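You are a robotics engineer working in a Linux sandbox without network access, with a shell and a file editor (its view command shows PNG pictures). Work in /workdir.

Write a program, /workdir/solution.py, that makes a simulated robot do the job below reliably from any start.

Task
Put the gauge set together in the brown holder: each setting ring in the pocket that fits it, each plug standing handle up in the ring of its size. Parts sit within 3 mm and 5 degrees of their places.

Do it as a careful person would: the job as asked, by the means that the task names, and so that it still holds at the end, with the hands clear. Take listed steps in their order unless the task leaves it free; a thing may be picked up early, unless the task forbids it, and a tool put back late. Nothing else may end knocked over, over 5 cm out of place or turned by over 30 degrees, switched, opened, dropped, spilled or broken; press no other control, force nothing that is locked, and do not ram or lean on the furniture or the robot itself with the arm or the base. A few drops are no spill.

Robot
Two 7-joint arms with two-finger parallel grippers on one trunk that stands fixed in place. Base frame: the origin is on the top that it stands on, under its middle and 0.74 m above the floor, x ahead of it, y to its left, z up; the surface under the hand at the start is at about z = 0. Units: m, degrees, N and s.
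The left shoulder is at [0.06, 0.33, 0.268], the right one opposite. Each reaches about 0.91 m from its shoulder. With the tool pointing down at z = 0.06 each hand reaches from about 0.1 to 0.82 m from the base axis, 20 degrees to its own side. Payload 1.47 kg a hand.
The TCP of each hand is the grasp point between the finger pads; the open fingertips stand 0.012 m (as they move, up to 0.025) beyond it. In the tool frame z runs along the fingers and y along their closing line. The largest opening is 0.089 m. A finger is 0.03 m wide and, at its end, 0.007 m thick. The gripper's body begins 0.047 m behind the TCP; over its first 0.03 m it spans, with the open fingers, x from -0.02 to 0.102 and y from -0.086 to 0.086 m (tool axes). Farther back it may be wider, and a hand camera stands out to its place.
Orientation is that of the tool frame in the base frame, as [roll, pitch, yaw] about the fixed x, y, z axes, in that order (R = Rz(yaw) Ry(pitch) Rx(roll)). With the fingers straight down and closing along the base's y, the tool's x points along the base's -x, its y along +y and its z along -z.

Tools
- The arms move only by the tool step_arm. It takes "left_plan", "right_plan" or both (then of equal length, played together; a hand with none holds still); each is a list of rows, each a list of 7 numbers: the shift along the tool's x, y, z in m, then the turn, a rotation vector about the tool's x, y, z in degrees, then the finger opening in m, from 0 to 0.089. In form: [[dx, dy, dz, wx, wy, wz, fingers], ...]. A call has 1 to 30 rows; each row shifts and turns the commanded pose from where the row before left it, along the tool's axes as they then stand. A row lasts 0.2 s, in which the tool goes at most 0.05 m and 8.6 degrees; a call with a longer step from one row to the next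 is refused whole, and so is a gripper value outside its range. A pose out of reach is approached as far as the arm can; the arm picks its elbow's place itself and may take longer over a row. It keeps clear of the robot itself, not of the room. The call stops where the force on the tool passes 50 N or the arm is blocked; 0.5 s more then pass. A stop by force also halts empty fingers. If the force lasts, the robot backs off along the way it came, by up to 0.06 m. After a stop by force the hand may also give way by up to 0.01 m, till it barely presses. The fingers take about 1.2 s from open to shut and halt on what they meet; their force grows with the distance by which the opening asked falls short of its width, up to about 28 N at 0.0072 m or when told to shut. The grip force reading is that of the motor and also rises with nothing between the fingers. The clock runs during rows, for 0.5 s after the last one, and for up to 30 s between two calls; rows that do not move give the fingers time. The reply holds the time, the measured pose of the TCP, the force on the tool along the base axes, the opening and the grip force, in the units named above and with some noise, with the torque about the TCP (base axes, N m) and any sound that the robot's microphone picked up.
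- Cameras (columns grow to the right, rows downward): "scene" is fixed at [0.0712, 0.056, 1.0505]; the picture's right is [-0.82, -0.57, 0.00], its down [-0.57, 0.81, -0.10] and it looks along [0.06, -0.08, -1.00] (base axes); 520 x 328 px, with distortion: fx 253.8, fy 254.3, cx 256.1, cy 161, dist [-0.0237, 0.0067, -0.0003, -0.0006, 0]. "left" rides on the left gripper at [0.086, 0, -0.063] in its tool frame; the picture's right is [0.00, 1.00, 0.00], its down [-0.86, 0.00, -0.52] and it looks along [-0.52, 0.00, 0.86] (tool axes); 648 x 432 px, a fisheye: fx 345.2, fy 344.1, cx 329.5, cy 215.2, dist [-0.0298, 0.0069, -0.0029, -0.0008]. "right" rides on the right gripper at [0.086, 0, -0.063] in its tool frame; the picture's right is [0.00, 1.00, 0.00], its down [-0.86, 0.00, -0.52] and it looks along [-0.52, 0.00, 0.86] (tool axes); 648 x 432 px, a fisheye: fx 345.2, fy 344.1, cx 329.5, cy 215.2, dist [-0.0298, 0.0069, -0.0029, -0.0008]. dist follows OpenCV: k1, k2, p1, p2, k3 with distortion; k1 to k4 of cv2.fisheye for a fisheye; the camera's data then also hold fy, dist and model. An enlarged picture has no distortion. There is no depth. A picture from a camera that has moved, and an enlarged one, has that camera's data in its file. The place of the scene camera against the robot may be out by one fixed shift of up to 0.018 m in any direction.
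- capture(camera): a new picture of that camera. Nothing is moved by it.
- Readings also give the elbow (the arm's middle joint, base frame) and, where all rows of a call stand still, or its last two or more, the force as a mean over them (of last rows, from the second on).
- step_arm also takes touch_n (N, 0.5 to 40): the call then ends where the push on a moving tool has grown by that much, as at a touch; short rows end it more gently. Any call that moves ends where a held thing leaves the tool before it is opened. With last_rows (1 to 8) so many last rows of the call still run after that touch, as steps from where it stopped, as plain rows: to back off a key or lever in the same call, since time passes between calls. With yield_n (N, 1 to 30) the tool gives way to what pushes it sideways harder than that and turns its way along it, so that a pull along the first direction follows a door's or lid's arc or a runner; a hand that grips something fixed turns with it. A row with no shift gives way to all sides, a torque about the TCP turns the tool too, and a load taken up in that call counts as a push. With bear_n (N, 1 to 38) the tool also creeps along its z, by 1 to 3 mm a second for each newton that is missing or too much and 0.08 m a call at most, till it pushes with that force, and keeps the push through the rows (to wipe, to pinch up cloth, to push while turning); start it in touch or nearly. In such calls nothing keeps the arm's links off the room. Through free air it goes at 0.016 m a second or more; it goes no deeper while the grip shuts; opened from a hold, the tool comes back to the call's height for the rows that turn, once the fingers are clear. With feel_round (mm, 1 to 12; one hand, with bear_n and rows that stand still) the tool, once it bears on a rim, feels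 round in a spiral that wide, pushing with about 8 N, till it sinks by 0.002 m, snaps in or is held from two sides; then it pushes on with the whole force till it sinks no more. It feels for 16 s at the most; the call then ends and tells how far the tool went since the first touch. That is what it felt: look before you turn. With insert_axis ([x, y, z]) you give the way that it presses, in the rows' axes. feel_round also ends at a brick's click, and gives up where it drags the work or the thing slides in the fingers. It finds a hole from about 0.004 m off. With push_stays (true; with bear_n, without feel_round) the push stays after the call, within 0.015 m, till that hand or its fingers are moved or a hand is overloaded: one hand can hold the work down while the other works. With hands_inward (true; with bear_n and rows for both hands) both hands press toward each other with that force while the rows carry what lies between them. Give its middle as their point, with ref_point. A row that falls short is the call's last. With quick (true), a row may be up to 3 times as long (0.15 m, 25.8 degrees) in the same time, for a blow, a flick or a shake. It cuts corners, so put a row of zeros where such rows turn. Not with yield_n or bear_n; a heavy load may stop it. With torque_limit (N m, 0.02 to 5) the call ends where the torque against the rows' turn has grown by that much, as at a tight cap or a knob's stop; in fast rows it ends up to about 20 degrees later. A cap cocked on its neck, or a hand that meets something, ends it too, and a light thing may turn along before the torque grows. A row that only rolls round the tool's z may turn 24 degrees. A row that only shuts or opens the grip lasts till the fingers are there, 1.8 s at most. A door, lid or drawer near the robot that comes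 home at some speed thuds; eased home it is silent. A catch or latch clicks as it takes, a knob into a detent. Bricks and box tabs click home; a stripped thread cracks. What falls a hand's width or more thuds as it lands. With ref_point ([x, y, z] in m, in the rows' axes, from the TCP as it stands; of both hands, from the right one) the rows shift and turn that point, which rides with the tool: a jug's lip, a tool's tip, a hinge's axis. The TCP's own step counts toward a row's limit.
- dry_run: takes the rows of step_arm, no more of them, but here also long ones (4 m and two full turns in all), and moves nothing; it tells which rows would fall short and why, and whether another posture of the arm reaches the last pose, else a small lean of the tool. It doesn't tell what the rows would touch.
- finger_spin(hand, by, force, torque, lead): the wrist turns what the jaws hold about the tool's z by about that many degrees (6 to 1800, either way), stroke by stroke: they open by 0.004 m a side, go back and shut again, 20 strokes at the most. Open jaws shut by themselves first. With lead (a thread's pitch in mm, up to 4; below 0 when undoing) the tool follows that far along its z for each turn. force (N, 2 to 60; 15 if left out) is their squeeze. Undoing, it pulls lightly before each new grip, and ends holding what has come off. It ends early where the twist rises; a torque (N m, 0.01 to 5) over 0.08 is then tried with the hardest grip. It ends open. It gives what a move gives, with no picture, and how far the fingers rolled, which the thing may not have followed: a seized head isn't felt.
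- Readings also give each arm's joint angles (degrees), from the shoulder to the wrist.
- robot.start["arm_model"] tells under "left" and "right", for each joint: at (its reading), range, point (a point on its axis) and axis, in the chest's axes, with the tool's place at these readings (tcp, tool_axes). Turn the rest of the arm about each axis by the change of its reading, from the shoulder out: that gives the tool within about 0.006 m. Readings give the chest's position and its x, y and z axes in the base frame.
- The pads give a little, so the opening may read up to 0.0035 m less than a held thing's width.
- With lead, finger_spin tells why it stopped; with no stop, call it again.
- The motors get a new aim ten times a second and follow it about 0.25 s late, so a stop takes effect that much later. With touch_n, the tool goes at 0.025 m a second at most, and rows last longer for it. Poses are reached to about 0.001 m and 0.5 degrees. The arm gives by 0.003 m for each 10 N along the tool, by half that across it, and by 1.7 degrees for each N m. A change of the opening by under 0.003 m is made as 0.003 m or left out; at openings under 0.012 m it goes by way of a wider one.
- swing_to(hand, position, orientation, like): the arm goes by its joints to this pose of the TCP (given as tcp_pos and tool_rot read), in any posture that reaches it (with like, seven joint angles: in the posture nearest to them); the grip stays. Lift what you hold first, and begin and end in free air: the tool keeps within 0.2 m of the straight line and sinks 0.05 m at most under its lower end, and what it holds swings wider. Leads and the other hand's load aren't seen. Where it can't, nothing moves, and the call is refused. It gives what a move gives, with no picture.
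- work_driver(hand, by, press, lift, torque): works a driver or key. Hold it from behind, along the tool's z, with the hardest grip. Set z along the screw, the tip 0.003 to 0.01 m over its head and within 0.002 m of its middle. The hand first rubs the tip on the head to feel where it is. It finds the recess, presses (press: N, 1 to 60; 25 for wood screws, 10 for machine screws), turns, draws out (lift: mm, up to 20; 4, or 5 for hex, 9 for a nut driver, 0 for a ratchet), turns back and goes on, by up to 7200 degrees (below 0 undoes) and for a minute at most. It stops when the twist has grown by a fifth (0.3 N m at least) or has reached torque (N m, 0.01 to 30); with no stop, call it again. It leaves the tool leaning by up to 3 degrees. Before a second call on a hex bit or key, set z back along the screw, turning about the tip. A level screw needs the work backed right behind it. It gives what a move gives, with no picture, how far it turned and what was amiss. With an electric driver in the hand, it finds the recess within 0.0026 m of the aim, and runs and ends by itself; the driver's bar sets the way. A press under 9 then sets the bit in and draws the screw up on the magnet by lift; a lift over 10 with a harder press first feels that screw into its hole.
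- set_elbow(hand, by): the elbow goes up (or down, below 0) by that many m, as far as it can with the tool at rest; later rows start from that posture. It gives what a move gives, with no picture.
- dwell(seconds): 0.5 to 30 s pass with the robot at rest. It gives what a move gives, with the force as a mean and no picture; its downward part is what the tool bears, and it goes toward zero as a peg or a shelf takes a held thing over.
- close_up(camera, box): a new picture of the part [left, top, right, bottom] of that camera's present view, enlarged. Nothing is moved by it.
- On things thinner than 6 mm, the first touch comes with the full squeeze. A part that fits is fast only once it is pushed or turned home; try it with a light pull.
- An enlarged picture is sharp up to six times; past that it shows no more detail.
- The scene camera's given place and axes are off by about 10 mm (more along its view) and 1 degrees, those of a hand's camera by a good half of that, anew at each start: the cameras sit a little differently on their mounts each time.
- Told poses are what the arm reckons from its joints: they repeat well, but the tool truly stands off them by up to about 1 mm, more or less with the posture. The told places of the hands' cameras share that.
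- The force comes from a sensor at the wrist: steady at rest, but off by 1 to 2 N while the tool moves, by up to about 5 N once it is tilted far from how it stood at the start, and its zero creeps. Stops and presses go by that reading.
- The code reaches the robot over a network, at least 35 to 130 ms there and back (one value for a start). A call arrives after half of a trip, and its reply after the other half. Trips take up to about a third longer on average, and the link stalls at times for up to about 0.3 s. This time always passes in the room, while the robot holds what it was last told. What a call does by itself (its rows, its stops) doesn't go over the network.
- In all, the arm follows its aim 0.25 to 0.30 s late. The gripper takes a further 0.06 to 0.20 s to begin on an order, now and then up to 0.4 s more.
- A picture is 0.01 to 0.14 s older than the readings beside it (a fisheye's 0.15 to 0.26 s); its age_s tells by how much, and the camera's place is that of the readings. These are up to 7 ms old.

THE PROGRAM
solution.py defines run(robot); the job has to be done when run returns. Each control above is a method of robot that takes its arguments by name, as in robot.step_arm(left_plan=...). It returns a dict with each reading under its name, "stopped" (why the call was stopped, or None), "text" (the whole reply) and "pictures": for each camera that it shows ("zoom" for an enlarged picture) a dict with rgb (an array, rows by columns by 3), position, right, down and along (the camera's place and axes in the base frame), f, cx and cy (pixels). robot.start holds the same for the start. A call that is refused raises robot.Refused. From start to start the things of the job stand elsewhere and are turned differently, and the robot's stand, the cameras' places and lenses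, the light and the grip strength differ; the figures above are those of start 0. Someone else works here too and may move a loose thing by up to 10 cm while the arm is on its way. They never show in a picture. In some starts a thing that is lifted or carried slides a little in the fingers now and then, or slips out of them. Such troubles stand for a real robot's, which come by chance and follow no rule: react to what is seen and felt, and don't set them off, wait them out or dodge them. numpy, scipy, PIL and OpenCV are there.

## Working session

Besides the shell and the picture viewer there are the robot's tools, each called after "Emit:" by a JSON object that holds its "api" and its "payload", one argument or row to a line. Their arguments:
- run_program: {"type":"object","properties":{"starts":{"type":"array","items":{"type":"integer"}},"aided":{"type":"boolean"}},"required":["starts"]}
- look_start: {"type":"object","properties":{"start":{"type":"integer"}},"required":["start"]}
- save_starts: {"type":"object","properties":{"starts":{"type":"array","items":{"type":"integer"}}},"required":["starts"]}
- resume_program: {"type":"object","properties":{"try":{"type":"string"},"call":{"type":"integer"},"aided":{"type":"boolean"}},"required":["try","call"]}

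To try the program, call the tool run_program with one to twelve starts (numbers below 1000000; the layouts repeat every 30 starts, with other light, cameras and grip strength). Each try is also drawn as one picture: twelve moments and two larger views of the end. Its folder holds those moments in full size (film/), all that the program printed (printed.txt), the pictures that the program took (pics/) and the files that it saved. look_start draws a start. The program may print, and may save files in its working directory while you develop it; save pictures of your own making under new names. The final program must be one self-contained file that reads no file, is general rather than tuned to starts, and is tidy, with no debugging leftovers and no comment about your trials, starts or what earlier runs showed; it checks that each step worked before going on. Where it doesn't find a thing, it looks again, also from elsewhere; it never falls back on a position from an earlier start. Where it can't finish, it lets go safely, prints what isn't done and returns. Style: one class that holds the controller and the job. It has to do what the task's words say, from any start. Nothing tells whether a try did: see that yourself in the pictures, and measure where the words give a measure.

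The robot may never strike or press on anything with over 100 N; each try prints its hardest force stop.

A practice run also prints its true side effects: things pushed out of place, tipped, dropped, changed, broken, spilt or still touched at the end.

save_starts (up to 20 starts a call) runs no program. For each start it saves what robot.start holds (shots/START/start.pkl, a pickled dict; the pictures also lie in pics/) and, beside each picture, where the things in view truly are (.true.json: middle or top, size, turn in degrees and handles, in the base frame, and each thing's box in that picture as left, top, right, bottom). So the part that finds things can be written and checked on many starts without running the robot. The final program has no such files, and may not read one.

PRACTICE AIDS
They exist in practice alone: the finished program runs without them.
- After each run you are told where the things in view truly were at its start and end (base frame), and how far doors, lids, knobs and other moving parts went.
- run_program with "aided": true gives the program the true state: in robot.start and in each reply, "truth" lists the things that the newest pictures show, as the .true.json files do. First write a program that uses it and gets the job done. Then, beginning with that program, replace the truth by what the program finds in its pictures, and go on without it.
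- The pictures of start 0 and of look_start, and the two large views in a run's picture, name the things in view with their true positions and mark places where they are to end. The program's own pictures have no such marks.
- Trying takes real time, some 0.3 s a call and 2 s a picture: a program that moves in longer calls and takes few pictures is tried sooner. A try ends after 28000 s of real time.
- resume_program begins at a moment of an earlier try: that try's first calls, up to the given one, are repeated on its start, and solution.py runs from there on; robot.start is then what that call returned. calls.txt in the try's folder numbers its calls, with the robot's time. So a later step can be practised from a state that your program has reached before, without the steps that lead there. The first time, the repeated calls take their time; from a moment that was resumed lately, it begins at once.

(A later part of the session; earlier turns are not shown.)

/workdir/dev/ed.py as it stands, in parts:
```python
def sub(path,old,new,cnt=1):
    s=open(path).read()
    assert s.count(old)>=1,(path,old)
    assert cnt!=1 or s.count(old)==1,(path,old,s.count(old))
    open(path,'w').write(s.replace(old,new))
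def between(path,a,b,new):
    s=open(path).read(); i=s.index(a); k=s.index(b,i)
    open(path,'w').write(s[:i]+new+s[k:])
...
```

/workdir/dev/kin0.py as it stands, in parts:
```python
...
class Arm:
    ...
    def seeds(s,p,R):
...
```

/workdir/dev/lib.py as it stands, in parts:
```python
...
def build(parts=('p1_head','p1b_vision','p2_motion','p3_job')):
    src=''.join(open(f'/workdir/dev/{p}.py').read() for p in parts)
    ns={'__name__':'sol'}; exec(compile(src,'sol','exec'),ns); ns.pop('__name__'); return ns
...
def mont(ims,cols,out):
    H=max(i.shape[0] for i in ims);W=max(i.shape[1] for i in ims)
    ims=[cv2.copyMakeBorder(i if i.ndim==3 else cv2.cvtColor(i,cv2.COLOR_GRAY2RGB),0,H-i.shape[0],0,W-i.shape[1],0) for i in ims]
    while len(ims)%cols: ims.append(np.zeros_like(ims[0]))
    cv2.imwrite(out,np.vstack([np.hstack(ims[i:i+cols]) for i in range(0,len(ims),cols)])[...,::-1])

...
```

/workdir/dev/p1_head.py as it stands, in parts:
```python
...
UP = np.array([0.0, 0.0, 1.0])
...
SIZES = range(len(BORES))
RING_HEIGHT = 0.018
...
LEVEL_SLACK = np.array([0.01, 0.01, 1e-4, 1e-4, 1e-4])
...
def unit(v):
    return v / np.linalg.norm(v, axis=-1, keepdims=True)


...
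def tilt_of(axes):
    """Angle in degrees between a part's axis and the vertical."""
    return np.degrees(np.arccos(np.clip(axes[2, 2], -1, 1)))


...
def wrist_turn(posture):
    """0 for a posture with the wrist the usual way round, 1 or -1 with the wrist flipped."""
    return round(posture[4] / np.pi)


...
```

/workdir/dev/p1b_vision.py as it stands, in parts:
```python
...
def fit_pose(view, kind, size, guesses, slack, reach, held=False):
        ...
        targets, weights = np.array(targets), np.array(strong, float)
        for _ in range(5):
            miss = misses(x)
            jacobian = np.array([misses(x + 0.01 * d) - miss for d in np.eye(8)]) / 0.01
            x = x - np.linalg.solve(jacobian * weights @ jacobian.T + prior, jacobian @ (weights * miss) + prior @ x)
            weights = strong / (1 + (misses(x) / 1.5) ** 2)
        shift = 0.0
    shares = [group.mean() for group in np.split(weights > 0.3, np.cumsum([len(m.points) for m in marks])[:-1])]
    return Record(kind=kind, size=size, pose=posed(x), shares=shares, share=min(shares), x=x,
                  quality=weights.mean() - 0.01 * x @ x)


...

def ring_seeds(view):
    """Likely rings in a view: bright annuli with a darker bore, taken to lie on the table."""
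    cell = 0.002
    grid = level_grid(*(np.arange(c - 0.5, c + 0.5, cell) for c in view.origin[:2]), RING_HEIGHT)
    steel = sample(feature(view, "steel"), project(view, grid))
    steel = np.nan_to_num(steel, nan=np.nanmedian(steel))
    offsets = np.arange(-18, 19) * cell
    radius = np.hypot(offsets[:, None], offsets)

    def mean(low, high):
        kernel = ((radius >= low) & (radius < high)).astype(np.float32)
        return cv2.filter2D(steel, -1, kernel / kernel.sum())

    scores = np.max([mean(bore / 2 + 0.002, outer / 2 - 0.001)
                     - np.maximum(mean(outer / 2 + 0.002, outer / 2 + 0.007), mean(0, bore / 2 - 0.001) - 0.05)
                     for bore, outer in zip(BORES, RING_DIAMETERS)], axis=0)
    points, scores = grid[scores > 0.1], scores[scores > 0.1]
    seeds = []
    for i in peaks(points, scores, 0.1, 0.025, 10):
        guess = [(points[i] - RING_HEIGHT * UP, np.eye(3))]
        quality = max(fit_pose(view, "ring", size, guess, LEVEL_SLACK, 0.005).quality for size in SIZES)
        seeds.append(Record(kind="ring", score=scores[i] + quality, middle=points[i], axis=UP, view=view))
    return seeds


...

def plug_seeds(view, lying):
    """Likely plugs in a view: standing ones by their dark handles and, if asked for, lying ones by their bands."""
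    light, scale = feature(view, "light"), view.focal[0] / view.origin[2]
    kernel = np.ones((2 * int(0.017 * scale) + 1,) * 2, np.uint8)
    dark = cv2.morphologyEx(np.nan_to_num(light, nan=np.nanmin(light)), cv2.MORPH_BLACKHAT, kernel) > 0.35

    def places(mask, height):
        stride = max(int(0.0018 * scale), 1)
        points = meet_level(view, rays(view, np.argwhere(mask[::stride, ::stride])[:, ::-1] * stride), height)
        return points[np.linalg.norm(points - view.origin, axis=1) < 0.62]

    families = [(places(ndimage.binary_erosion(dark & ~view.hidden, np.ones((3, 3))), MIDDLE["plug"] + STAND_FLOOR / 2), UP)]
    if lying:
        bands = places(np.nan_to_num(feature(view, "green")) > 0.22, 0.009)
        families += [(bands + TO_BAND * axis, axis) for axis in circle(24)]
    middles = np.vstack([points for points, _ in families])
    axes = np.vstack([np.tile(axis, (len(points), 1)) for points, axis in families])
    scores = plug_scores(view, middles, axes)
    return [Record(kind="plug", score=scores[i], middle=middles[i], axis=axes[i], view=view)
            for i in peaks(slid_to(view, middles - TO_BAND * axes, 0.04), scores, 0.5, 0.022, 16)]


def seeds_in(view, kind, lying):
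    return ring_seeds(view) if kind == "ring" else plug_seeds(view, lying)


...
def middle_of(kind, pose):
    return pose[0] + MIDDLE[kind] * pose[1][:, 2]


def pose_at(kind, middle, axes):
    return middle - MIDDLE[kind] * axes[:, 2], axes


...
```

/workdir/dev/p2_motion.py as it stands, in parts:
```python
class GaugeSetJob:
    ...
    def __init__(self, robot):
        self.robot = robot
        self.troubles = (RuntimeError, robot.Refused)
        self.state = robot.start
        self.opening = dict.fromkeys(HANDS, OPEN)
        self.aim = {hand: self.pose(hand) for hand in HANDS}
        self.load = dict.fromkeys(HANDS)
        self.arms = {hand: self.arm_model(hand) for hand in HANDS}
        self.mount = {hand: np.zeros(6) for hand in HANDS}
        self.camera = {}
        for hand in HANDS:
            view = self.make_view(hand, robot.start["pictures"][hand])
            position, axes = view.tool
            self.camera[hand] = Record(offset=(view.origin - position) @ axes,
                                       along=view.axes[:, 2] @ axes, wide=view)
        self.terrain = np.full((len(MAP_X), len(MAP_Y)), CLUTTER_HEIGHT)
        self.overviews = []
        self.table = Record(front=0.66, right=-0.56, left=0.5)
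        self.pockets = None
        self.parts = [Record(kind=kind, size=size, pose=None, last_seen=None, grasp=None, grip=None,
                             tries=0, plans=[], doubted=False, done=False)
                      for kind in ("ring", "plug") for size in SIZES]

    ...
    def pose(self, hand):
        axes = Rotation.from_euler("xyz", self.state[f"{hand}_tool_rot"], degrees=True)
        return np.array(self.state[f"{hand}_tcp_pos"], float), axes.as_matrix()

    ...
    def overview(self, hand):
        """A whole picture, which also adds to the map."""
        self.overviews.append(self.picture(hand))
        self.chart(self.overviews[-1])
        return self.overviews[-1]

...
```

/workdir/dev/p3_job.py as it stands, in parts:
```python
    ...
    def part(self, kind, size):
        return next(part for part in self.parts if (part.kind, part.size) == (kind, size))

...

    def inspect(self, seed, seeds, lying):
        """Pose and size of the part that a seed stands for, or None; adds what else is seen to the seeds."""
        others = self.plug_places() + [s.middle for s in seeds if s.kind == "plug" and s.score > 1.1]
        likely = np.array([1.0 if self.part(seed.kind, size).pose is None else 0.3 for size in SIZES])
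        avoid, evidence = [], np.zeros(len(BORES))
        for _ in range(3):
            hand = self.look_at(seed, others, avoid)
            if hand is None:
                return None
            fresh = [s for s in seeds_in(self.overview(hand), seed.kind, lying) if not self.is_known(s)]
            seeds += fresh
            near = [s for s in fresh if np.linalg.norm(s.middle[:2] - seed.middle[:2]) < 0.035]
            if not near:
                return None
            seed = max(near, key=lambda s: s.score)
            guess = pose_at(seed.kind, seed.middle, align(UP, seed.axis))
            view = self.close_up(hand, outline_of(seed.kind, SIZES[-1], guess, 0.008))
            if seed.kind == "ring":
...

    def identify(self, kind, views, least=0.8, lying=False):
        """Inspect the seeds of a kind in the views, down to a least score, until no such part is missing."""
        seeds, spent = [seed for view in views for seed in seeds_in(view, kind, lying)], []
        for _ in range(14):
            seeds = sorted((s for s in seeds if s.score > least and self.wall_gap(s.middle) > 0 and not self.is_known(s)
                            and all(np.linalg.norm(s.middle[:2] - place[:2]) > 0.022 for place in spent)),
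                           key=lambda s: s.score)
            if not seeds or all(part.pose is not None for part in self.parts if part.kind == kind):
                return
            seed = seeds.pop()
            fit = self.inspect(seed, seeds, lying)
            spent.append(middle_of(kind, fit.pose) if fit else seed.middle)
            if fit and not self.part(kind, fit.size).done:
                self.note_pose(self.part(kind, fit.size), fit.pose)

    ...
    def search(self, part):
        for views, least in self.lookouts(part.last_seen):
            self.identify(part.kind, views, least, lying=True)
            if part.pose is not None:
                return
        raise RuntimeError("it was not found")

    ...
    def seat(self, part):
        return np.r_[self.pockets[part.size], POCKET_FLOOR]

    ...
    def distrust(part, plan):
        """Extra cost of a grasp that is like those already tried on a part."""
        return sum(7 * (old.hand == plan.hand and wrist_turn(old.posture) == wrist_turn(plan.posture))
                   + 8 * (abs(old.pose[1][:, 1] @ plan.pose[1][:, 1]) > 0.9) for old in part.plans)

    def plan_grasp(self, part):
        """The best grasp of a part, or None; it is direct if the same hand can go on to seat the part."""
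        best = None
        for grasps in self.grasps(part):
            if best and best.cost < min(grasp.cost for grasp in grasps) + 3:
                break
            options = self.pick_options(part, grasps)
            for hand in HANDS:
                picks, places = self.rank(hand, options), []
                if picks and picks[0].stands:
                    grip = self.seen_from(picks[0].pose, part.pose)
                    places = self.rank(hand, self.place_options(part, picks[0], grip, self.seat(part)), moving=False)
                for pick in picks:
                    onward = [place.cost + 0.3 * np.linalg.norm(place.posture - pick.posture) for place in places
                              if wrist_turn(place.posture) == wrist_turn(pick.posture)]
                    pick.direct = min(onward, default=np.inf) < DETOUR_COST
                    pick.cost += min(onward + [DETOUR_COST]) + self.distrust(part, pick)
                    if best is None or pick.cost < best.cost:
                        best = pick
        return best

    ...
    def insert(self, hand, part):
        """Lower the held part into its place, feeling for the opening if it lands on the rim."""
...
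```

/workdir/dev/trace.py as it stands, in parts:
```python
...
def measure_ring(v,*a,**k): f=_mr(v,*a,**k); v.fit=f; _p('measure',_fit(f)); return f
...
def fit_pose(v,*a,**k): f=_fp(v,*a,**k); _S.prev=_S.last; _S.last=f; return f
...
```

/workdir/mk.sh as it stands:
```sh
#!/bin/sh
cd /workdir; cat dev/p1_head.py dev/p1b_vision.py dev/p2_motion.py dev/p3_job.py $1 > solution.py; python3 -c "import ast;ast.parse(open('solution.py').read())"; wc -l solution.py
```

```bash
cd /workdir; sed -n 281,530p dev/p3_job.py; cat dev/drop.py; cat dev/trace.py; cat dev/ed.py; cat tr.sh
```

```text
            position, axes = self.pose(hand)
            if np.linalg.norm(position - goal[0]) > 0.006:
                raise RuntimeError("a finger met something on the way down")
            self.go(hand, (position + 0.0015 * UP, axes))

    def pick(self, part):
        """Take a part; returns the plan that was followed. A plug that is only shifted counts as upright as it lies."""
        plan = part.grasp = self.reach_for(part)
        hand = plan.hand
        self.remeasure(hand, part)
        goal = self.grasp_pose(part, plan)
        self.go(hand, self.lifted(hand, goal, CLEAR_HEIGHT))
        self.feel_down(hand, goal)
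        self.remeasure(hand, part)
        goal = self.grasp_pose(part, plan)
        if np.linalg.norm(goal[0] - self.pose(hand)[0]) > 0.001:
            self.feel_down(hand, goal)
        outline = outline_of(part.kind, part.size, part.pose)
        stance = part.pose if plan.stands else (np.r_[outline[:, :2].mean(axis=0), outline[:, 2].min()], np.eye(3))
        self.load[hand], part.grip = part, self.seen_from(self.pose(hand), stance)
        self.set_fingers(hand, 0.0)
        if not self.holds(hand):
            raise RuntimeError("the fingers did not close on it")
        part.pose = None
        return plan

    def measure_grip(self, hand, view):
        """Find the held part in a close view: as it was last, or slid and turned in the fingers."""
        part, (position, axes) = self.load[hand], view.tool
        middle = position + axes @ middle_of(part.kind, part.grip)

        def best_fit(leans, slack):
            guesses = [pose_at(part.kind, middle, axes @ turn([0, lean, 0]) @ part.grip[1] @ turn(spin * UP))
                       for lean in np.radians(leans) for spin in (HANDLE_SPINS if part.kind == "plug" else [0])]
            return fit_pose(view, part.kind, part.size, guesses, slack, 0.012, held=True)

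        firm, slid = best_fit([0], HELD_SLACK), best_fit([0, -7, 7, -15, 15, -24, 24], SLID_SLACK)
        fit = slid if slid.quality > firm.quality + 0.08 else firm
        if fit.quality > 0.45:
            part.grip = self.seen_from(view.tool, fit.pose)
        return fit

    def held_outline(self, hand, margin):
        part, (position, axes) = self.load[hand], self.pose(hand)
        return position + outline_of(part.kind, part.size, part.grip, margin) @ axes.T

    def upright_at(self, hand, foot):
        """The tool pose nearest the present one that stands the held part upright on a spot."""
        grip, axes = self.load[hand].grip, self.aim[hand][1]
        axes = align(axes @ grip[1][:, 2], UP) @ axes
        return foot - axes @ grip[0], axes

    def foot_height(self, hand):
        position, axes = self.pose(hand)
        return (position + axes @ self.load[hand].grip[0])[2]

    def carry(self, hand, foot):
        """Bring the held part upright over a spot, if the hand finds a way there."""
        part = self.load[hand]
        self.rise(hand, CLEAR_HEIGHT)
        options = [option for option in self.rank(hand, self.place_options(part, part.grasp, part.grip, foot))
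                   if wrist_turn(option.posture) == wrist_turn(self.joints(hand))]
        for option in options[:6]:
            above = self.lifted(hand, option.pose, CLEAR_HEIGHT)
            similar = np.abs(option.posture - self.joints(hand)).max() < 1.5 and tilt_of(self.aim[hand][1] @ part.grip[1]) < 20
            if not (similar and self.in_reach(hand, above, option.pose)):
                if not (self.travel(hand, (option.hover, option.pose[1]), option.posture)
                        and self.in_reach(hand, above, option.pose)):
                    continue
            self.go(hand, above, step=0.03)
            return True
        return False

    def sight_seat(self, hand, part):
        """Measure the held part and the place that it goes to in one picture; returns that place."""
        seat = self.seat(part)
        view = self.close_up(hand, np.vstack([self.held_outline(hand, 0.008),
                                              outline_of("ring", part.size, (seat, np.eye(3)), 0.004)]))
        self.measure_grip(hand, view)
        if part.kind == "ring":
            rim = self.pocket_rim(view, seat, POCKET_RADII[part.size], 0.004)
            return np.r_[rim.middle[:2], POCKET_FLOOR] if rim else seat
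        ring = self.part("ring", part.size)
        fit = measure_ring(view, seat + RING_HEIGHT * UP, UP, [part.size], 0.004, POCKET_FLOOR)
        if self.sits(ring, fit):
            return np.r_[fit.pose[0][:2], POCKET_FLOOR]
        if ring.doubted:
            return seat
        ring.doubted, ring.done = True, False
        raise RuntimeError("its ring does not seem to sit right")

    def insert(self, hand, part):
        """Lower the held part into its place, feeling for the opening if it lands on the rim."""
        rim = HOLDER_TOP if part.kind == "ring" else POCKET_FLOOR + RING_HEIGHT
        home = POCKET_FLOOR + (0.002 if part.kind == "ring" else 0.004)
        for attempt in range(3):
            seat = self.sight_seat(hand, part)
            over = np.r_[seat[:2], rim + 0.012]
            self.go(hand, self.upright_at(hand, over), step=0.02)
            self.measure_grip(hand, self.close_up(hand, self.held_outline(hand, 0.01)))
            self.go(hand, self.upright_at(hand, over))
            self.move(hand, self.upright_at(hand, seat - 0.005 * UP), step=0.002, touch_n=3)
            if self.holds(hand) and self.foot_height(hand) > home:
                self.state = self.robot.step_arm(**{f"{hand}_plan": self.still(hand, 5)}, bear_n=6, feel_round=4 + attempt,
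                                                 insert_axis=(-self.aim[hand][1][2]).tolist())
                self.aim[hand] = self.pose(hand)
            if not self.holds(hand):
                raise RuntimeError("it slipped out of the fingers")
            if self.foot_height(hand) <= home:
                return
            self.rise(hand, CLEAR_HEIGHT)
        raise RuntimeError("it does not go in")

    def release(self, hand):
        """Let go of the held part and draw the hand up."""
        part, (position, axes) = self.load[hand], self.pose(hand)
        self.set_fingers(hand, self.state[f"{hand}_width"] + RELEASE)
        part.pose, self.load[hand] = (position + axes @ part.grip[0], axes @ part.grip[1]), None
        if not part.grasp.stands:
            self.lose(part, part.pose[0])
        self.rise(hand, CLEAR_HEIGHT)
        self.set_fingers(hand, OPEN)

    def sits(self, part, fit):
        """Whether a fit shows a part upright on the floor of its pocket."""
        offset = fit.pose[0] - self.seat(part)
        return fit.share > 0.5 and np.linalg.norm(offset[:2]) < 0.004 and abs(offset[2]) < 0.003 and tilt_of(fit.pose[1]) < 3

    def confirm(self, part, hand=None):
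        """Check that a part is in its place: from where a hand is, then from other sides."""
        seated = (self.seat(part), np.eye(3))
        seed, avoid = Record(kind=part.kind, middle=middle_of(part.kind, seated), axis=UP), []
        for look in range(3):
            if look or hand is None:
                hand = self.look_at(seed, self.plug_places(), avoid)
            if hand and self.sits(part, self.measure(hand, part, seated, POCKET_FLOOR, 0.006)):
                part.pose, part.done = seated, True
                return True
        self.lose(part, seated[0])
        return False

    def free_spot(self, near):
        """The foot of a free place on the bare table, close to a point."""
        room = ndimage.distance_transform_edt(self.heights() == 0) * CELL
        grid = level_grid(MAP_X, MAP_Y, 0.0)
        cost = np.linalg.norm(grid[..., :2] - near[:2], axis=-1) + 10 * np.clip(0.08 - room, 0, None)
        return grid[np.unravel_index(cost.argmin(), cost.shape)]

    def put_down(self, hand, spot):
        """Lower the held part onto a spot under the hand and let go of it."""
        if self.load[hand].grasp.stands:
            self.measure_grip(hand, self.close_up(hand, self.held_outline(hand, 0.01)))
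        self.go(hand, self.upright_at(hand, spot + 0.02 * UP), step=0.02)
        self.move(hand, self.upright_at(hand, spot - 0.01 * UP), step=0.002, touch_n=2)
        self.release(hand)

    def set_aside(self, hand):
        """Stand the held part on a free place, if possible on one that both hands reach."""
        for near in ([0.38, 0.03 * SIDE[hand]], [0.36, 0.2 * SIDE[hand]], self.pose(hand)[0]):
            spot = self.free_spot(np.array(near))
            if self.carry(hand, spot):
                return self.put_down(hand, spot)
        raise RuntimeError("there is no free place within reach")

    def assemble(self, part):
        """One attempt to bring a part from wherever it is to its place."""
        if part.pose is not None and np.linalg.norm(part.pose[0] - self.seat(part)) < 0.005 and self.confirm(part):
            return
        if part.pose is None:
            self.search(part)
        plan = self.pick(part)
        if not (plan.direct and self.carry(plan.hand, self.seat(part))):
            return self.set_aside(plan.hand)
        self.insert(plan.hand, part)
        self.release(plan.hand)
        if not self.confirm(part, plan.hand):
            raise RuntimeError("it does not sit right")

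    def recover(self, hand):
        """After a failed step: put down what is held, or note that it is lost, and lift the hand."""
        part = self.load[hand]
        if self.holds(hand):
            self.set_aside(hand)
        elif part:
            position, axes = self.pose(hand)
            self.lose(part, position + axes @ part.grip[0])
            self.load[hand] = None
            self.set_fingers(hand, part.grasp.opening)
        self.rise(hand, CLEAR_HEIGHT)

    def let_go(self, hand):
        """The last resort for a held part: straight down until it rests on something."""
        position, axes = self.aim[hand]
        for _ in range(3):
            if self.foot_height(hand) < 0.002 or self.move(hand, (position - self.foot_height(hand) * UP, axes), step=0.005, touch_n=2):
                break
        self.release(hand)

    def attempt(self, topic, step, *arguments):
        """Run a step; tell what went wrong if it fails."""
        try:
            step(*arguments)
        except self.troubles as trouble:
            print(f"Trouble with {topic}: {trouble}.")
            return False
        return True

    def free_hands(self):
        for hand in HANDS:
            topic = f"the {hand} hand"
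            if not any(self.attempt(topic, self.recover, hand) for _ in range(2)) and self.load[hand]:
                self.attempt(topic, self.let_go, hand)

    @staticmethod
    def name(part):
        return f"the {BORES[part.size] * 1000:.0f} mm {part.kind}"

    def next_part(self):
        """The first part that is still worth a try; a plug has to wait for its ring."""
        return next((part for part in self.parts if not part.done and part.tries < TRIES
                     and (part.kind == "ring" or self.part("ring", part.size).done)), None)

    def final_check(self):
        """Look at each pair once more, since later work may have disturbed it."""
        for size in SIZES:
            ring, plug = self.part("ring", size), self.part("plug", size)
            if ring.done:
                self.confirm(plug if plug.done else ring)

    def run(self):
        if any(self.attempt("the survey", self.survey) for _ in range(2)):
            while self.next_part():
                while part := self.next_part():
                    part.tries += 1
                    if not self.attempt(self.name(part), self.assemble, part):
                        self.free_hands()
                self.attempt("the final check", self.final_check)
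        for hand in HANDS:
            self.attempt(f"the {hand} hand", self.park, hand)
        missing = [self.name(part) for part in self.parts if not part.done]
        print(f"Not in place: {', '.join(missing)}." if missing else "All rings and plugs are in place.")


def run(robot):
    GaugeSetJob(robot).run()

_carry=GaugeSetJob.carry
def _drop_carry(self,hand,foot):
    part=self.load[hand]
    if not hasattr(self,'rng'): self.rng=np.random.default_rng(int(abs(self.pockets[0,1]+self.mount['left'][0])*1e6))
    if not getattr(part,'dropped',False) and part.kind in DROP:
        part.dropped=True
        mode=self.rng.choice(3)
        self.rise(hand, CLEAR_HEIGHT)
        if mode==2: _carry(self,hand,foot+np.r_[self.rng.normal(0,0.008,2),0])
        if mode==1: _carry(self,hand,(foot+self.pose(hand)[0])/2*[1,1,0]+[0.04,0,0])
        p,a=self.aim[hand]
        self.move(hand,(p,a@turn([0,self.rng.normal(0,0.15),0])))
        self.set_fingers(hand, part.grasp.width+0.012); self.set_fingers(hand,0)
        _p('TEST DROP',mode,_mm(self.pose(hand)[0]))
        raise RuntimeError('test drop')
    return _carry(self,hand,foot)
GaugeSetJob.carry=_drop_carry
DROP=('plug','ring')


import pickle, time, traceback
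_T=open('trace.txt','w'); _LOG={'views':[]}; _S=Record(n=0,truth=[],time=0,depth=0,job=None)
np.set_printoptions(suppress=True,linewidth=200)
def _p(*a): print(f'{_S.n:3d} {_S.time:6.1f}','  '*_S.depth,*a,file=_T,flush=True)
def _mm(v): return np.round(np.asarray(v)*1000,1).tolist()
class Spy:
    def __init__(s,robot): s.r=robot; s.start=robot.start; s.Refused=robot.Refused
    def __getattr__(s,name):
        f=getattr(s.r,name)
        def g(**k):
            _S.n+=1
            try: r=f(**k)
            except s.Refused as e:
                _p('REFUSED',name,str(e)[:160],np.round(k.get('position',0),3),np.round(k.get('like',0))); raise
            _S.time=r.get('time',_S.time)
            if name in('capture','close_up'): _S.truth=r.get('truth') or []
            if name=='dry_run' and 'every row' not in r['text']: _p('dry',r['text'][:230].replace('\n',' '))
            if name in('step_arm','swing_to'):
                h=k.get('hand') or ('left' if 'left_plan' in k else 'right')
                opt={a:b for a,b in k.items() if a in('touch_n','feel_round')}
                snd=[l for l in r['text'].split('\n') if 'sound' in l.lower() or 'heard' in l.lower()]
                far=name=='swing_to' and np.abs(np.array(r[h+'_joint angles'])-k['like']).max()>20
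                if r['stopped'] or opt or snd or far: _p(name,h,opt,_mm(r[h+'_tcp_pos']),'F',r[h+'_contact_force'],'w',r[h+'_width'],(r['stopped'] or '').split('; the commanded')[0][14:],snd,(np.round(k['like']),r[h+'_joint angles']) if far else '')
            return r
        return g
def _err(kind,pose,truth):
    c=pose[0]+pose[1][:,2]*(0.009 if kind=='ring' else 0.035)
    T=[t for t in truth if kind in t['name']]
    s=f'at {_mm(pose[0])} tilt {tilt_of(pose[1]):.1f}'
    if not T: return s
    t=min(T,key=lambda t:np.linalg.norm(c-t['centre']))
    return s+f" err {_mm(c-t['centre'])} true tilt {t['tilt']} size {t['size'][:2]}"
def _fit(f): return 'None' if f is None else f'{f.kind}{f.size} q{f.quality:.2f} sh{np.round(f.shares,2)} '+_err(f.kind,f.pose,_S.truth)
def _wrap(name,before=None,after=None):
    f=getattr(GaugeSetJob,name)
    def g(self,*a,**k):
        if before: _p(name,before(self,*a,**k)); _S.depth+=1
        try: r=f(self,*a,**k)
        except RuntimeError as e:
            if before: _p('!!',e)
            raise
        finally:
            if before: _S.depth-=1
        if after: _p(name,'->',after(self,r,*a,**k))
        return r
    setattr(GaugeSetJob,name,g)
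_mv=GaugeSetJob.make_view
def _make_view(self,hand,picture):
    v=_mv(self,hand,picture); v.truth=_S.truth; v.n=_S.n; v.width=self.state[f'{hand}_width']; _LOG['views'].append(v); return v
GaugeSetJob.make_view=_make_view
_mr,_mp,_pe=measure_ring,measure_plug,plug_size_evidence
def measure_ring(v,*a,**k): f=_mr(v,*a,**k); v.fit=f; _p('measure',_fit(f)); return f
def measure_plug(v,*a,**k): f=_mp(v,*a,**k); v.fit=f; _p('measure',_fit(f)); return f
def plug_size_evidence(*a): e=_pe(*a); _p('evidence',a[1].size,np.round(e,2)); return e
_fp=fit_pose
def fit_pose(v,*a,**k): f=_fp(v,*a,**k); _S.prev=_S.last; _S.last=f; return f
_S.last=None
_wrap('calibrate',after=lambda j,r,h,v:f'{h} {_mm(j.mount[h][:3])} {np.round(np.degrees(j.mount[h][3:]),2)} {_mm(j.pockets)} {j.table.front:.3f} {j.table.right:.3f}')
_wrap('inspect',before=lambda j,s,*a:f'{s.kind} {s.score:.2f} {_mm(s.middle)} {np.round(s.axis,1)}')
_wrap('assemble',before=lambda j,p:j.name(p))
_wrap('search',before=lambda j,p:p.last_seen)
_wrap('plan_grasp',after=lambda j,r,p:r and f"{r.hand} cost {r.cost:.1f} direct {r.direct} stands {r.stands} w {r.width:.3f} open {r.opening:.3f} aside {r.aside} z {np.round(r.axes[:,2],2)} q {np.round(np.degrees(r.posture))}")
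_wrap('recover',before=lambda j,*a:'')
_wrap('set_aside',before=lambda j,h:h)
_wrap('let_go',before=lambda j,h:h)
_wrap('final_check',before=lambda j:'')
_wrap('pick',after=lambda j,r,p:f"{r.hand} cost {r.cost:.1f} direct {r.direct} q {np.round(np.degrees(j.joints(r.hand)))} w {j.state[r.hand+'_width']} grip {_mm(p.grip[0])}")
def _mg(j,f,h,v):
    v.fit=f; g=j.load[h].grip
    return f'[{"firm" if f is _S.prev else "SLID"} {_S.prev.quality:.2f} {_S.last.quality:.2f}] '+_fit(f)+f' grip {_mm(g[0])} axis {np.round(np.degrees(g[1][:2,2]),1)}'
_wrap('measure_grip',after=_mg)
_wrap('carry',after=lambda j,r,h,f:f'{r} q {np.round(np.degrees(j.joints(h)))}')
_wrap('sight_seat',after=lambda j,r,h,p:f'{_mm(r-j.seat(p))}')
_wrap('insert',after=lambda j,r,h,p:f'foot {j.foot_height(h)*1000:.1f}')
_wrap('sits',after=lambda j,r,p,f:f'{r} off {_mm(f.pose[0]-j.seat(p))}')
def run(robot):
    j=GaugeSetJob(Spy(robot)); t=time.time()
    try: j.run()
    finally:
        for v in _LOG['views']: v.features={}
        _LOG.update(mount=j.mount,pockets=j.pockets,terrain=j.terrain,table=j.table)
        pickle.dump(_LOG,open('log.pkl','wb'))
        _p('real',time.time()-t,'cpu',time.process_time())
def sub(path,old,new,cnt=1):
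    s=open(path).read()
    assert s.count(old)>=1,(path,old)
    assert cnt!=1 or s.count(old)==1,(path,old,s.count(old))
    open(path,'w').write(s.replace(old,new))
def between(path,a,b,new):
    s=open(path).read(); i=s.index(a); k=s.index(b,i)
    open(path,'w').write(s[:i]+new+s[k:])
h='dev/p1_head.py'; v='dev/p1b_vision.py'; m='dev/p2_motion.py'; j='dev/p3_job.py'
#!/bin/sh
# tr.sh run from to
awk -v a=$2 -v b=$3 '$1>=a && $1<=b' runs/$1/trace.txt | sed 's/it found no way there; nothing moved//; s/the force on the tool changed by as much as was asked/TOUCH/; s/it sank and bears again, or is held from two sides/SANK/; s/ size \[[^]]*\]//' | cut -c1-${4:-230}
```

```bash
cd /workdir; cp -r dev tmp/dev_bak2; cat > tmp/e1.py <<'EOF'
exec(open('dev/ed.py').read())
between(v,'def ring_seeds(view):','    cell = 0.002','''def ring_seeds(view, lost):
    """Likely rings in a view: bright annuli with a darker bore, flat on the table unless of a size that was lost."""
''')
between(v,'        guess = [(points[i] - RING_HEIGHT * UP, np.eye(3))]','    return seeds','''        fits = [fit_pose(view, "ring", size, [pose_at("ring", points[i], np.eye(3))], LEVEL_SLACK, 0.005) for size in SIZES]
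        fits += [measure_ring(view, points[i], UP, [size], 0.005) for size in lost]
        fit = max(fits, key=lambda fit: fit.quality)
        seeds.append(Record(kind="ring", score=scores[i] + fit.quality, middle=middle_of("ring", fit.pose),
                            axis=fit.pose[1][:, 2], view=view))
''')
sub(v,'''def plug_seeds(view, lying):
    """Likely plugs in a view: standing ones by their dark handles and, if asked for, lying ones by their bands."""''','''def plug_seeds(view, lost):
    """Likely plugs in a view: standing ones by their dark handles and, if any was lost, lying ones by their bands."""''')
sub(v,'    if lying:\n        bands','    if lost:\n        bands')
sub(v,'''def seeds_in(view, kind, lying):
    return ring_seeds(view) if kind == "ring" else plug_seeds(view, lying)''','''def seeds_in(view, kind, lost):
    return (ring_seeds if kind == "ring" else plug_seeds)(view, lost)''')
sub(v,'''shares=shares, share=min(shares), x=x,
                  quality''','''shares=shares, share=min(shares),
                  quality''')
sub(j,'def inspect(self, seed, seeds, lying):','def inspect(self, seed, seeds, lost):')
sub(j,'seeds_in(self.overview(hand), seed.kind, lying)','seeds_in(self.overview(hand), seed.kind, lost)')
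sub(j,'def identify(self, kind, views, least=0.8, lying=False):','def identify(self, kind, views, least=0.8, lost=()):')
sub(j,'seeds_in(view, kind, lying)], []','seeds_in(view, kind, lost)], []')
sub(j,'self.inspect(seed, seeds, lying)','self.inspect(seed, seeds, lost)')
sub(j,'least, lying=True)','least, lost=[part.size])')
between(j,'        return sum(7 * (old.hand','\n    def plan_grasp','''        return sum(5 * (old.hand == plan.hand and wrist_turn(old.posture) == wrist_turn(plan.posture))
                   + 20 * (abs(old.pose[1][:, 1] @ plan.pose[1][:, 1]) > 0.9 and np.linalg.norm(old.pose[0] - plan.pose[0]) < 0.025)
                   for old in part.plans)
''')
between(j,'        """Whether a fit shows a part upright on the floor','\n    def confirm','''        """Whether a fit shows a part upright on the floor of its pocket. A ring's bore may be hidden."""
        offset = fit.pose[0] - self.seat(part)
        share = fit.shares[0] if part.kind == "ring" else fit.share
        return share > 0.5 and np.linalg.norm(offset[:2]) < 0.004 and abs(offset[2]) < 0.003 and tilt_of(fit.pose[1]) < 3
''')
sub(m,'self.troubles = (RuntimeError, robot.Refused)','self.troubles = (RuntimeError, ValueError, robot.Refused)')
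EOF
python3 tmp/e1.py; ./mk.sh dev/trace.py; cat tmp/t36.py; cat dev/lib.py
```

```text
1593 solution.py
import os; os.environ['OMP_NUM_THREADS']='1'; os.environ['OPENBLAS_NUM_THREADS']='1'
import sys; sys.path.insert(0,'dev')
from lib import *
ns=build(); globals().update(ns)
import time
L=pickle.load(open('runs/017_start12/log.pkl','rb'))
for v in [v for v in L['views'] if v.dist is not None and 440<v.n<620]:
    T=[t for t in v.truth if 'ring' in t['name'] and t['tilt']>5]
    if not T: continue
    c=np.array(T[0]['centre']); t0=time.time(); S=ring_seeds(v); dt=time.time()-t0
    line=f'{v.n} d{np.linalg.norm(c-v.origin):.2f} {dt:.1f}s '
    for s in S:
        tt=[t for t in v.truth if 'ring' in t['name'] and np.linalg.norm(np.cross(np.array(t['centre'])+0.009*UP-v.origin,unit(s.middle-v.origin)))<0.02]
        if tt and tt[0]['tilt']<5: continue
        t0=time.time(); f=measure_ring(v,s.middle,UP,[4],0.005)
        line+=f"| {'TRUE' if tt else ''} {s.score:.2f} q{f.quality:.2f} "
    print(line,f'{time.time()-t0:.1f}')
import sys, pickle, glob, json, numpy as np, cv2, importlib
sys.path.insert(0,'/workdir')
def build(parts=('p1_head','p1b_vision','p2_motion','p3_job')):
    src=''.join(open(f'/workdir/dev/{p}.py').read() for p in parts)
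    ns={'__name__':'sol'}; exec(compile(src,'sol','exec'),ns); ns.pop('__name__'); return ns
def logs(pat='009'):
    out={}
    for d in sorted(glob.glob(f'/workdir/runs/{pat}_start*')):
        try: out[int(d.split('start')[1])]=pickle.load(open(d+'/log.pkl','rb'))
        except FileNotFoundError: pass
    return dict(sorted(out.items()))
def mont(ims,cols,out):
    H=max(i.shape[0] for i in ims);W=max(i.shape[1] for i in ims)
    ims=[cv2.copyMakeBorder(i if i.ndim==3 else cv2.cvtColor(i,cv2.COLOR_GRAY2RGB),0,H-i.shape[0],0,W-i.shape[1],0) for i in ims]
    while len(ims)%cols: ims.append(np.zeros_like(ims[0]))
    cv2.imwrite(out,np.vstack([np.hstack(ims[i:i+cols]) for i in range(0,len(ims),cols)])[...,::-1])

def draw(ns,view,fit,im=None):
    im=view.rgb.copy() if im is None else im
    marks,scale=ns['edge_marks'](view,fit.kind,fit.size,fit.pose)
    for m,c in zip(marks,((255,0,0),(255,255,0))):
        for p in m.pixels:
            if np.isfinite(p).all() and abs(p).max()<2000: cv2.circle(im,tuple(np.int32(p*16)),20 if scale>1500 else 6,c,-1,cv2.LINE_AA,4)
    return im
```

```bash
cd /workdir; cat > tmp/t37.py <<'EOF'
import os; os.environ['OMP_NUM_THREADS']='1'; os.environ['OPENBLAS_NUM_THREADS']='1'
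import sys; sys.path.insert(0,'dev')
from lib import *
ns=build(); globals().update(ns)
import time
L=pickle.load(open('runs/017_start12/log.pkl','rb'))
for v in [v for v in L['views'] if v.dist is not None and 440<v.n<620][:22]:
    T=[t for t in v.truth if 'ring' in t['name'] and t['tilt']>5]
    if not T: continue
    c=np.array(T[0]['centre']); t0=time.time(); S=ring_seeds(v,[4]); dt=time.time()-t0
    line=f'{v.n} d{np.linalg.norm(c-v.origin):.2f} {dt:.1f}s '
    for s in S:
        tt=[t for t in v.truth if 'ring' in t['name'] and np.linalg.norm(np.cross(np.array(t['centre'])+0.009*UP-v.origin,unit(s.middle-v.origin)))<0.02]
        if tt and tt[0]['tilt']<5: continue
        if tt or s.score>0.8: line+=f"| {'TRUE' if tt else ''} {s.score:.2f} "
    print(line)
EOF
python3 tmp/t37.py
```

```text
445 d0.30 2.2s | TRUE 1.64 | TRUE 1.61 | TRUE 1.12 
448 d0.30 2.3s | TRUE 1.63 | TRUE 1.54 | TRUE 1.20 
451 d0.36 2.0s | TRUE 1.63 | TRUE 1.55 | TRUE 1.15 
454 d0.41 2.0s | TRUE 1.70 | TRUE 1.48 | TRUE 1.17 
457 d0.45 2.0s | TRUE 1.65 | TRUE 1.38 | TRUE 1.08 | TRUE 0.50 
460 d0.49 2.0s 
463 d0.62 2.0s | TRUE 1.24 
466 d0.65 1.9s | TRUE 1.25 
470 d0.41 2.0s | TRUE 1.59 | TRUE 1.60 | TRUE 1.22 
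473 d0.45 1.9s 
476 d0.52 2.0s | TRUE 1.22 | TRUE 1.11 | TRUE 1.03 | TRUE 0.63 
479 d0.55 2.0s | TRUE 1.25 | TRUE 1.07 | TRUE 0.49 
483 d0.31 2.2s | TRUE 1.70 | TRUE 1.49 | TRUE 1.10 
486 d0.31 2.3s | TRUE 1.57 | TRUE 1.38 | TRUE 1.18 
489 d0.33 2.2s | TRUE 1.49 | TRUE 1.53 | TRUE 1.20 
492 d0.40 1.9s 
495 d0.45 2.2s 
498 d0.44 2.1s 
501 d0.64 2.2s 
504 d0.58 2.2s 
508 d0.34 2.1s | TRUE 1.62 | TRUE 1.56 | TRUE 1.14 |  0.89 
511 d0.47 2.0s | TRUE 1.41 | TRUE 1.40 | TRUE 1.14 
```

```bash
cd /workdir; python3 - <<'EOF'
import sys; sys.path.insert(0,'dev')
from lib import *
L=pickle.load(open('runs/017_start12/log.pkl','rb'))
v=[v for v in L['views'] if v.n==445][0]
for t in v.truth: print({k:t[k] for k in t if k!='box'})
EOF
./mk.sh "dev/trace.py dev/drop.py"
```

```text
{'name': 'setting ring', 'centre': [0.275, -0.036, 0.021], 'size': [0.032, 0.032, 0.018], 'yaw': -32.0, 'tilt': 180, 'foot_top_z': [0.012, 0.03]}
{'name': 'setting plug', 'centre': [0.357, -0.464, 0.043], 'size': [0.016, 0.014, 0.07], 'yaw': -96.0, 'tilt': 0, 'foot_top_z': [0.008, 0.078]}
{'name': 'setting ring', 'centre': [0.275, -0.091, 0.021], 'size': [0.038, 0.038, 0.018], 'yaw': 61.0, 'tilt': 180, 'foot_top_z': [0.012, 0.03]}
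{'name': 'setting plug', 'centre': [0.346, -0.563, 0.043], 'size': [0.017, 0.014, 0.07], 'yaw': -96.0, 'tilt': 0, 'foot_top_z': [0.008, 0.078]}
{'name': 'setting ring', 'centre': [0.275, -0.152, 0.021], 'size': [0.044, 0.044, 0.018], 'yaw': -98.0, 'tilt': 0, 'foot_top_z': [0.012, 0.03]}
{'name': 'setting plug', 'centre': [0.362, -0.418, 0.043], 'size': [0.017, 0.016, 0.07], 'yaw': -96.0, 'tilt': 0, 'foot_top_z': [0.008, 0.078]}
{'name': 'setting ring', 'centre': [0.275, -0.219, 0.021], 'size': [0.05, 0.05, 0.018], 'yaw': -124.0, 'tilt': 0, 'foot_top_z': [0.012, 0.03]}
{'name': 'setting plug', 'centre': [0.359, -0.302, 0.035], 'size': [0.02, 0.02, 0.07], 'yaw': 60.0, 'tilt': 0, 'foot_top_z': [0.0, 0.07]}
{'name': 'setting ring', 'centre': [0.333, -0.018, 0.023], 'size': [0.056, 0.056, 0.018], 'yaw': -133.0, 'tilt': 34, 'foot_top_z': [-0.006, 0.053]}
{'name': 'setting plug', 'centre': [0.508, -0.311, 0.035], 'size': [0.025, 0.025, 0.07], 'yaw': 88.0, 'tilt': 0, 'foot_top_z': [0.0, 0.07]}
{'name': 'stock tub', 'centre': [0.6, -0.025, 0.03], 'size': [0.1, 0.13, 0.06], 'yaw': -87.0, 'tilt': 0, 'foot_top_z': [0.0, 0.06]}
1612 solution.py
```

```bash
cd /workdir; python3 - <<'EOF'
import sys; sys.path.insert(0,'dev')
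from lib import *
L=pickle.load(open('runs/017_start12/log.pkl','rb'))
last={}
for v in L['views']:
    for t in v.truth:
        if 'ring' in t['name']:
            k=t['size'][0]
            if last.get(k)!=t['tilt']: print(v.n,k,t['centre'],t['tilt']); last[k]=t['tilt']
print([(v.n,v.fit.size) for v in L['views'] if v.dist is None and hasattr(v,'fit') and v.fit.kind=='ring' and v.n<300])
EOF
```

```text
4 0.032 [0.193, -0.245, 0.009] 0
4 0.038 [0.43, 0.188, 0.009] 0
4 0.044 [0.457, -0.164, 0.009] 0
4 0.05 [0.152, 0.046, 0.009] 0
4 0.056 [0.261, 0.187, 0.009] 0
218 0.032 [0.275, -0.092, 0.021] 180
240 0.032 [0.275, -0.038, 0.102] 179
445 0.032 [0.275, -0.036, 0.021] 180
445 0.038 [0.275, -0.091, 0.021] 180
445 0.056 [0.333, -0.018, 0.023] 34
[(109, 3), (117, 3), (126, 4), (135, 0), (144, 1), (153, 2), (200, 0), (203, 0), (224, 0), (230, 0), (233, 0), (240, 0), (242, 0), (249, 0), (256, 0), (263, 1), (266, 1), (287, 1), (293, 1), (296, 1)]
```

```bash
cd /workdir; python3 - <<'EOF'
import sys; sys.path.insert(0,'dev')
from lib import *
L=pickle.load(open('runs/017_start12/log.pkl','rb'))
V={v.n:v for v in L['views']}
mont([cv2.resize(V[n].rgb,(400,400)) for n in (135,200,224,144,263,287)],3,'tmp/a.png')
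EOF
```

```text
(no output)
```

View /workdir/tmp/a.png

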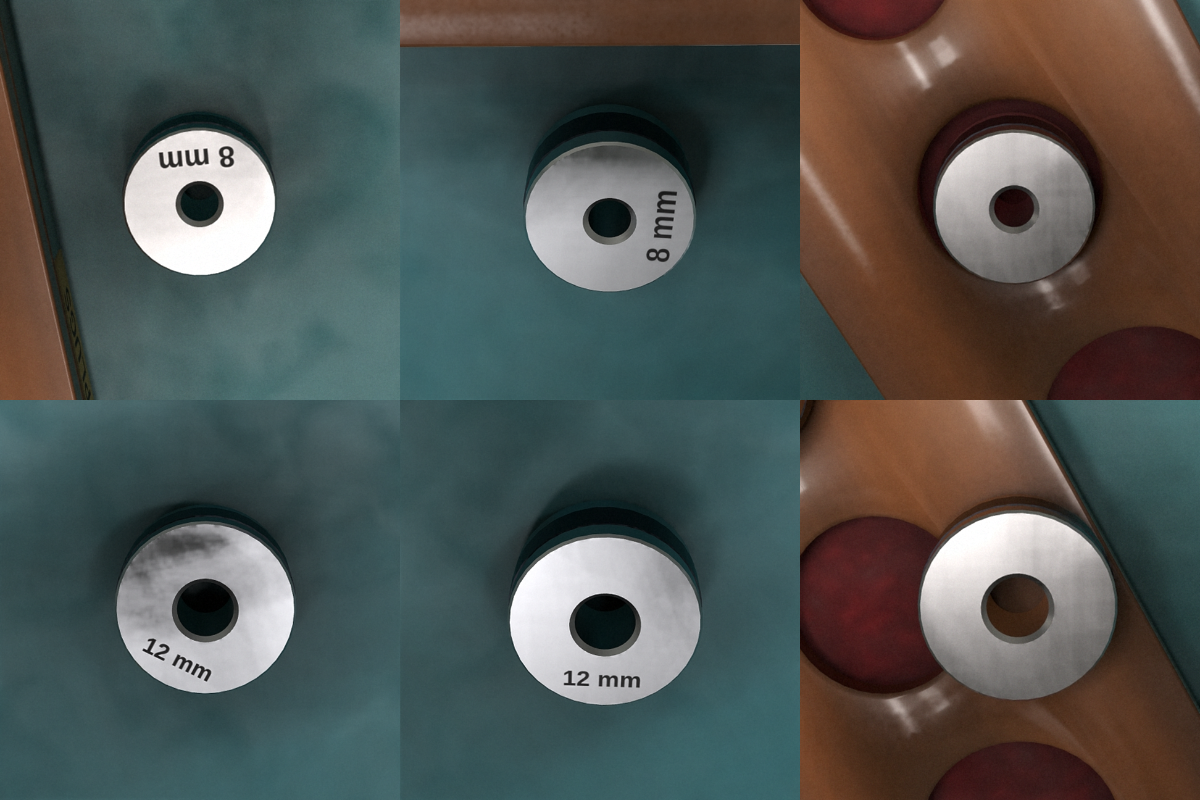

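Emit:
{"api": "run_program", "payload": {
  "starts": [7,12],
  "aided": true
}}

```text
start 7: the program ran to its end; ended at 1505 s after 1047 calls; force stops 0; side effects: none; picture: runs/018_start7/film.png
truly, at the start (base frame, m): setting ring middle [0.143, -0.059, 0.009], turned -161.0 degrees; setting plug middle [0.351, -0.471, 0.043], turned -104.0 degrees; setting ring middle [0.425, -0.085, 0.009], turned 104.0 degrees; setting plug middle [0.327, -0.568, 0.043], turned -104.0 degrees; setting ring middle [0.412, -0.258, 0.009], turned 51.0 degrees; setting plug middle [0.362, -0.426, 0.043], turned -104.0 degrees; setting ring middle [0.387, -0.178, 0.009], turned 89.0 degrees; setting plug middle [0.543, -0.334, 0.035], turned 178.0 degrees; setting ring middle [0.231, 0.227, 0.009], turned -63.0 degrees; setting plug middle [0.566, -0.219, 0.035], turned 31.0 degrees; gauge stand middle [0.339, -0.519, 0.012], turned -104.0 degrees; stock tub middle [0.6, -0.025, 0.03], turned -87.0 degrees; inner link middle [0.39, 0.35, 0.015], turned -94.0 degrees; outer plate middle [0.315, 0.349, 0.022], turned -90.0 degrees; outer plate middle [0.255, 0.349, 0.022], turned -90.0 degrees
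truly, at the end (base frame, m): setting ring middle [0.275, -0.037, 0.021], turned -138.0 degrees; setting plug middle [0.275, -0.037, 0.047], turned -45.0 degrees; setting ring middle [0.275, -0.091, 0.021], turned 124.0 degrees; setting plug middle [0.275, -0.091, 0.047], turned 139.0 degrees; setting ring middle [0.275, -0.152, 0.021], turned 169.0 degrees; setting plug middle [0.275, -0.153, 0.047], turned 2.0 degrees; setting ring middle [0.275, -0.219, 0.021], turned 33.0 degrees; setting plug middle [0.275, -0.219, 0.047], turned 156.0 degrees; setting ring middle [0.275, -0.292, 0.021], turned 149.0 degrees; setting plug middle [0.275, -0.291, 0.047], turned 105.0 degrees
Trouble with the 8 mm ring: test drop.
Trouble with the 12 mm ring: test drop.
Trouble with the 12 mm ring: the right hand did not arrive: stopped in row 6 (right hand): the held thing left the tool; the commanded pose is now the measured one.
Trouble with the 12 mm ring: the right hand did not arrive: stopped in row 5 (right hand): the held thing left the tool; the commanded pose is now the measured one.
Trouble with the 12 mm ring: the right hand did not arrive: out of reach.
Trouble with the 16 mm ring: test drop.
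Trouble with the 20 mm ring: test drop.
Trouble with the 25 mm ring: test drop.
Trouble with the 8 mm plug: test drop.
Trouble with the 12 mm plug: test drop.
Trouble with the 16 mm plug: test drop.
Trouble with the 16 mm plug: a finger met something on the way down.
Trouble with the 20 mm plug: test drop.
Trouble with the 25 mm plug: test drop.
Trouble with the 25 mm plug: its ring does not seem to sit right.
Trouble with the right hand: the right hand did not arrive: stopped in row 10 (right hand): the held thing left the tool; the commanded pose is now the measured one.
Trouble with the 25 mm plug: it does not go in.
All rings and plugs are in place.

start 12: the program ran to its end; ended at 1953 s after 1435 calls; force stops 0; side effects: none; picture: runs/018_start12/film.png
truly, at the start (base frame, m): setting ring middle [0.193, -0.245, 0.009], turned -5.0 degrees; setting plug middle [0.357, -0.464, 0.043], turned -96.0 degrees; setting ring middle [0.43, 0.188, 0.009], turned -137.0 degrees; setting plug middle [0.346, -0.563, 0.043], turned -96.0 degrees; setting ring middle [0.457, -0.164, 0.009], turned -87.0 degrees; setting plug middle [0.362, -0.418, 0.043], turned -96.0 degrees; setting ring middle [0.152, 0.046, 0.009], turned -27.0 degrees; setting plug middle [0.359, -0.302, 0.035], turned 60.0 degrees; setting ring middle [0.261, 0.187, 0.009], turned -103.0 degrees; setting plug middle [0.508, -0.311, 0.035], turned 88.0 degrees; inner link middle [0.39, 0.35, 0.015], turned -94.0 degrees; outer plate middle [0.315, 0.349, 0.022], turned -90.0 degrees; inner link middle [0.46, 0.41, 0.015], turned -88.0 degrees; outer plate middle [0.255, 0.349, 0.022], turned -90.0 degrees; stock tub middle [0.6, -0.025, 0.03], turned -87.0 degrees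; plate rest middle [0.285, 0.405, 0.01], turned -90.0 degrees
truly, at the end (base frame, m): setting ring middle [0.275, -0.036, 0.021], turned 26.0 degrees; setting plug middle [0.275, -0.036, 0.047], turned -150.0 degrees; setting ring middle [0.275, -0.091, 0.021], turned -176.0 degrees; setting plug middle [0.275, -0.091, 0.047], turned 75.0 degrees; setting ring middle [0.275, -0.152, 0.021], turned -77.0 degrees; setting plug middle [0.385, 0.026, 0.035], turned 89.0 degrees; setting ring middle [0.275, -0.219, 0.021], turned -100.0 degrees; setting plug middle [0.274, -0.219, 0.047], turned -127.0 degrees; setting ring middle [0.275, -0.292, 0.021], turned 170.0 degrees; setting plug middle [0.275, -0.292, 0.047], turned 45.0 degrees
Trouble with the 8 mm ring: test drop.
Trouble with the 8 mm ring: it is no longer where it was.
Trouble with the 12 mm ring: test drop.
Trouble with the 16 mm ring: test drop.
Trouble with the 16 mm ring: the right hand did not arrive: stopped in row 5 (right hand): the held thing left the tool; the commanded pose is now the measured one.
Trouble with the 20 mm ring: test drop.
Trouble with the 25 mm ring: test drop.
Trouble with the 8 mm plug: test drop.
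Trouble with the 8 mm plug: it slipped out of the fingers.
Trouble with the 12 mm plug: test drop.
Trouble with the 12 mm plug: the right hand did not arrive: stopped in row 5 (right hand): the held thing left the tool; the commanded pose is now the measured one.
Trouble with the 12 mm plug: the right hand did not arrive: stopped in row 3 (right hand): the held thing left the tool; the commanded pose is now the measured one.
Trouble with the 12 mm plug: it does not go in.
Trouble with the 12 mm plug: the left hand did not arrive: stopped in row 6 (left hand): the held thing left the tool; the commanded pose is now the measured one.
Trouble with the 16 mm plug: test drop.
Trouble with the 16 mm plug: a finger met something on the way down.
Trouble with the 16 mm plug: the left hand did not arrive: stopped in row 5 (left hand): the held thing left the tool; the commanded pose is now the measured one.
Trouble with the 16 mm plug: a finger met something on the way down.
Trouble with the 16 mm plug: it is no longer where it was.
Trouble with the 16 mm plug: a finger met something on the way down.
Trouble with the 16 mm plug: a finger met something on the way down.
Trouble with the 16 mm plug: a finger met something on the way down.
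Trouble with the 16 mm plug: it does not go in.
Trouble with the 20 mm plug: test drop.
Trouble with the 25 mm plug: test drop.
Trouble with the 25 mm plug: it is no longer where it was.
Trouble with the 25 mm plug: a finger met something on the way down.
Trouble with the 25 mm plug: a finger met something on the way down.
Trouble with the 25 mm plug: a finger met something on the way down.
Trouble with the 25 mm plug: the left hand did not arrive: stopped in row 5 (left hand): the held thing left the tool; the commanded pose is now the measured one.
Not in place: the 16 mm plug.
```

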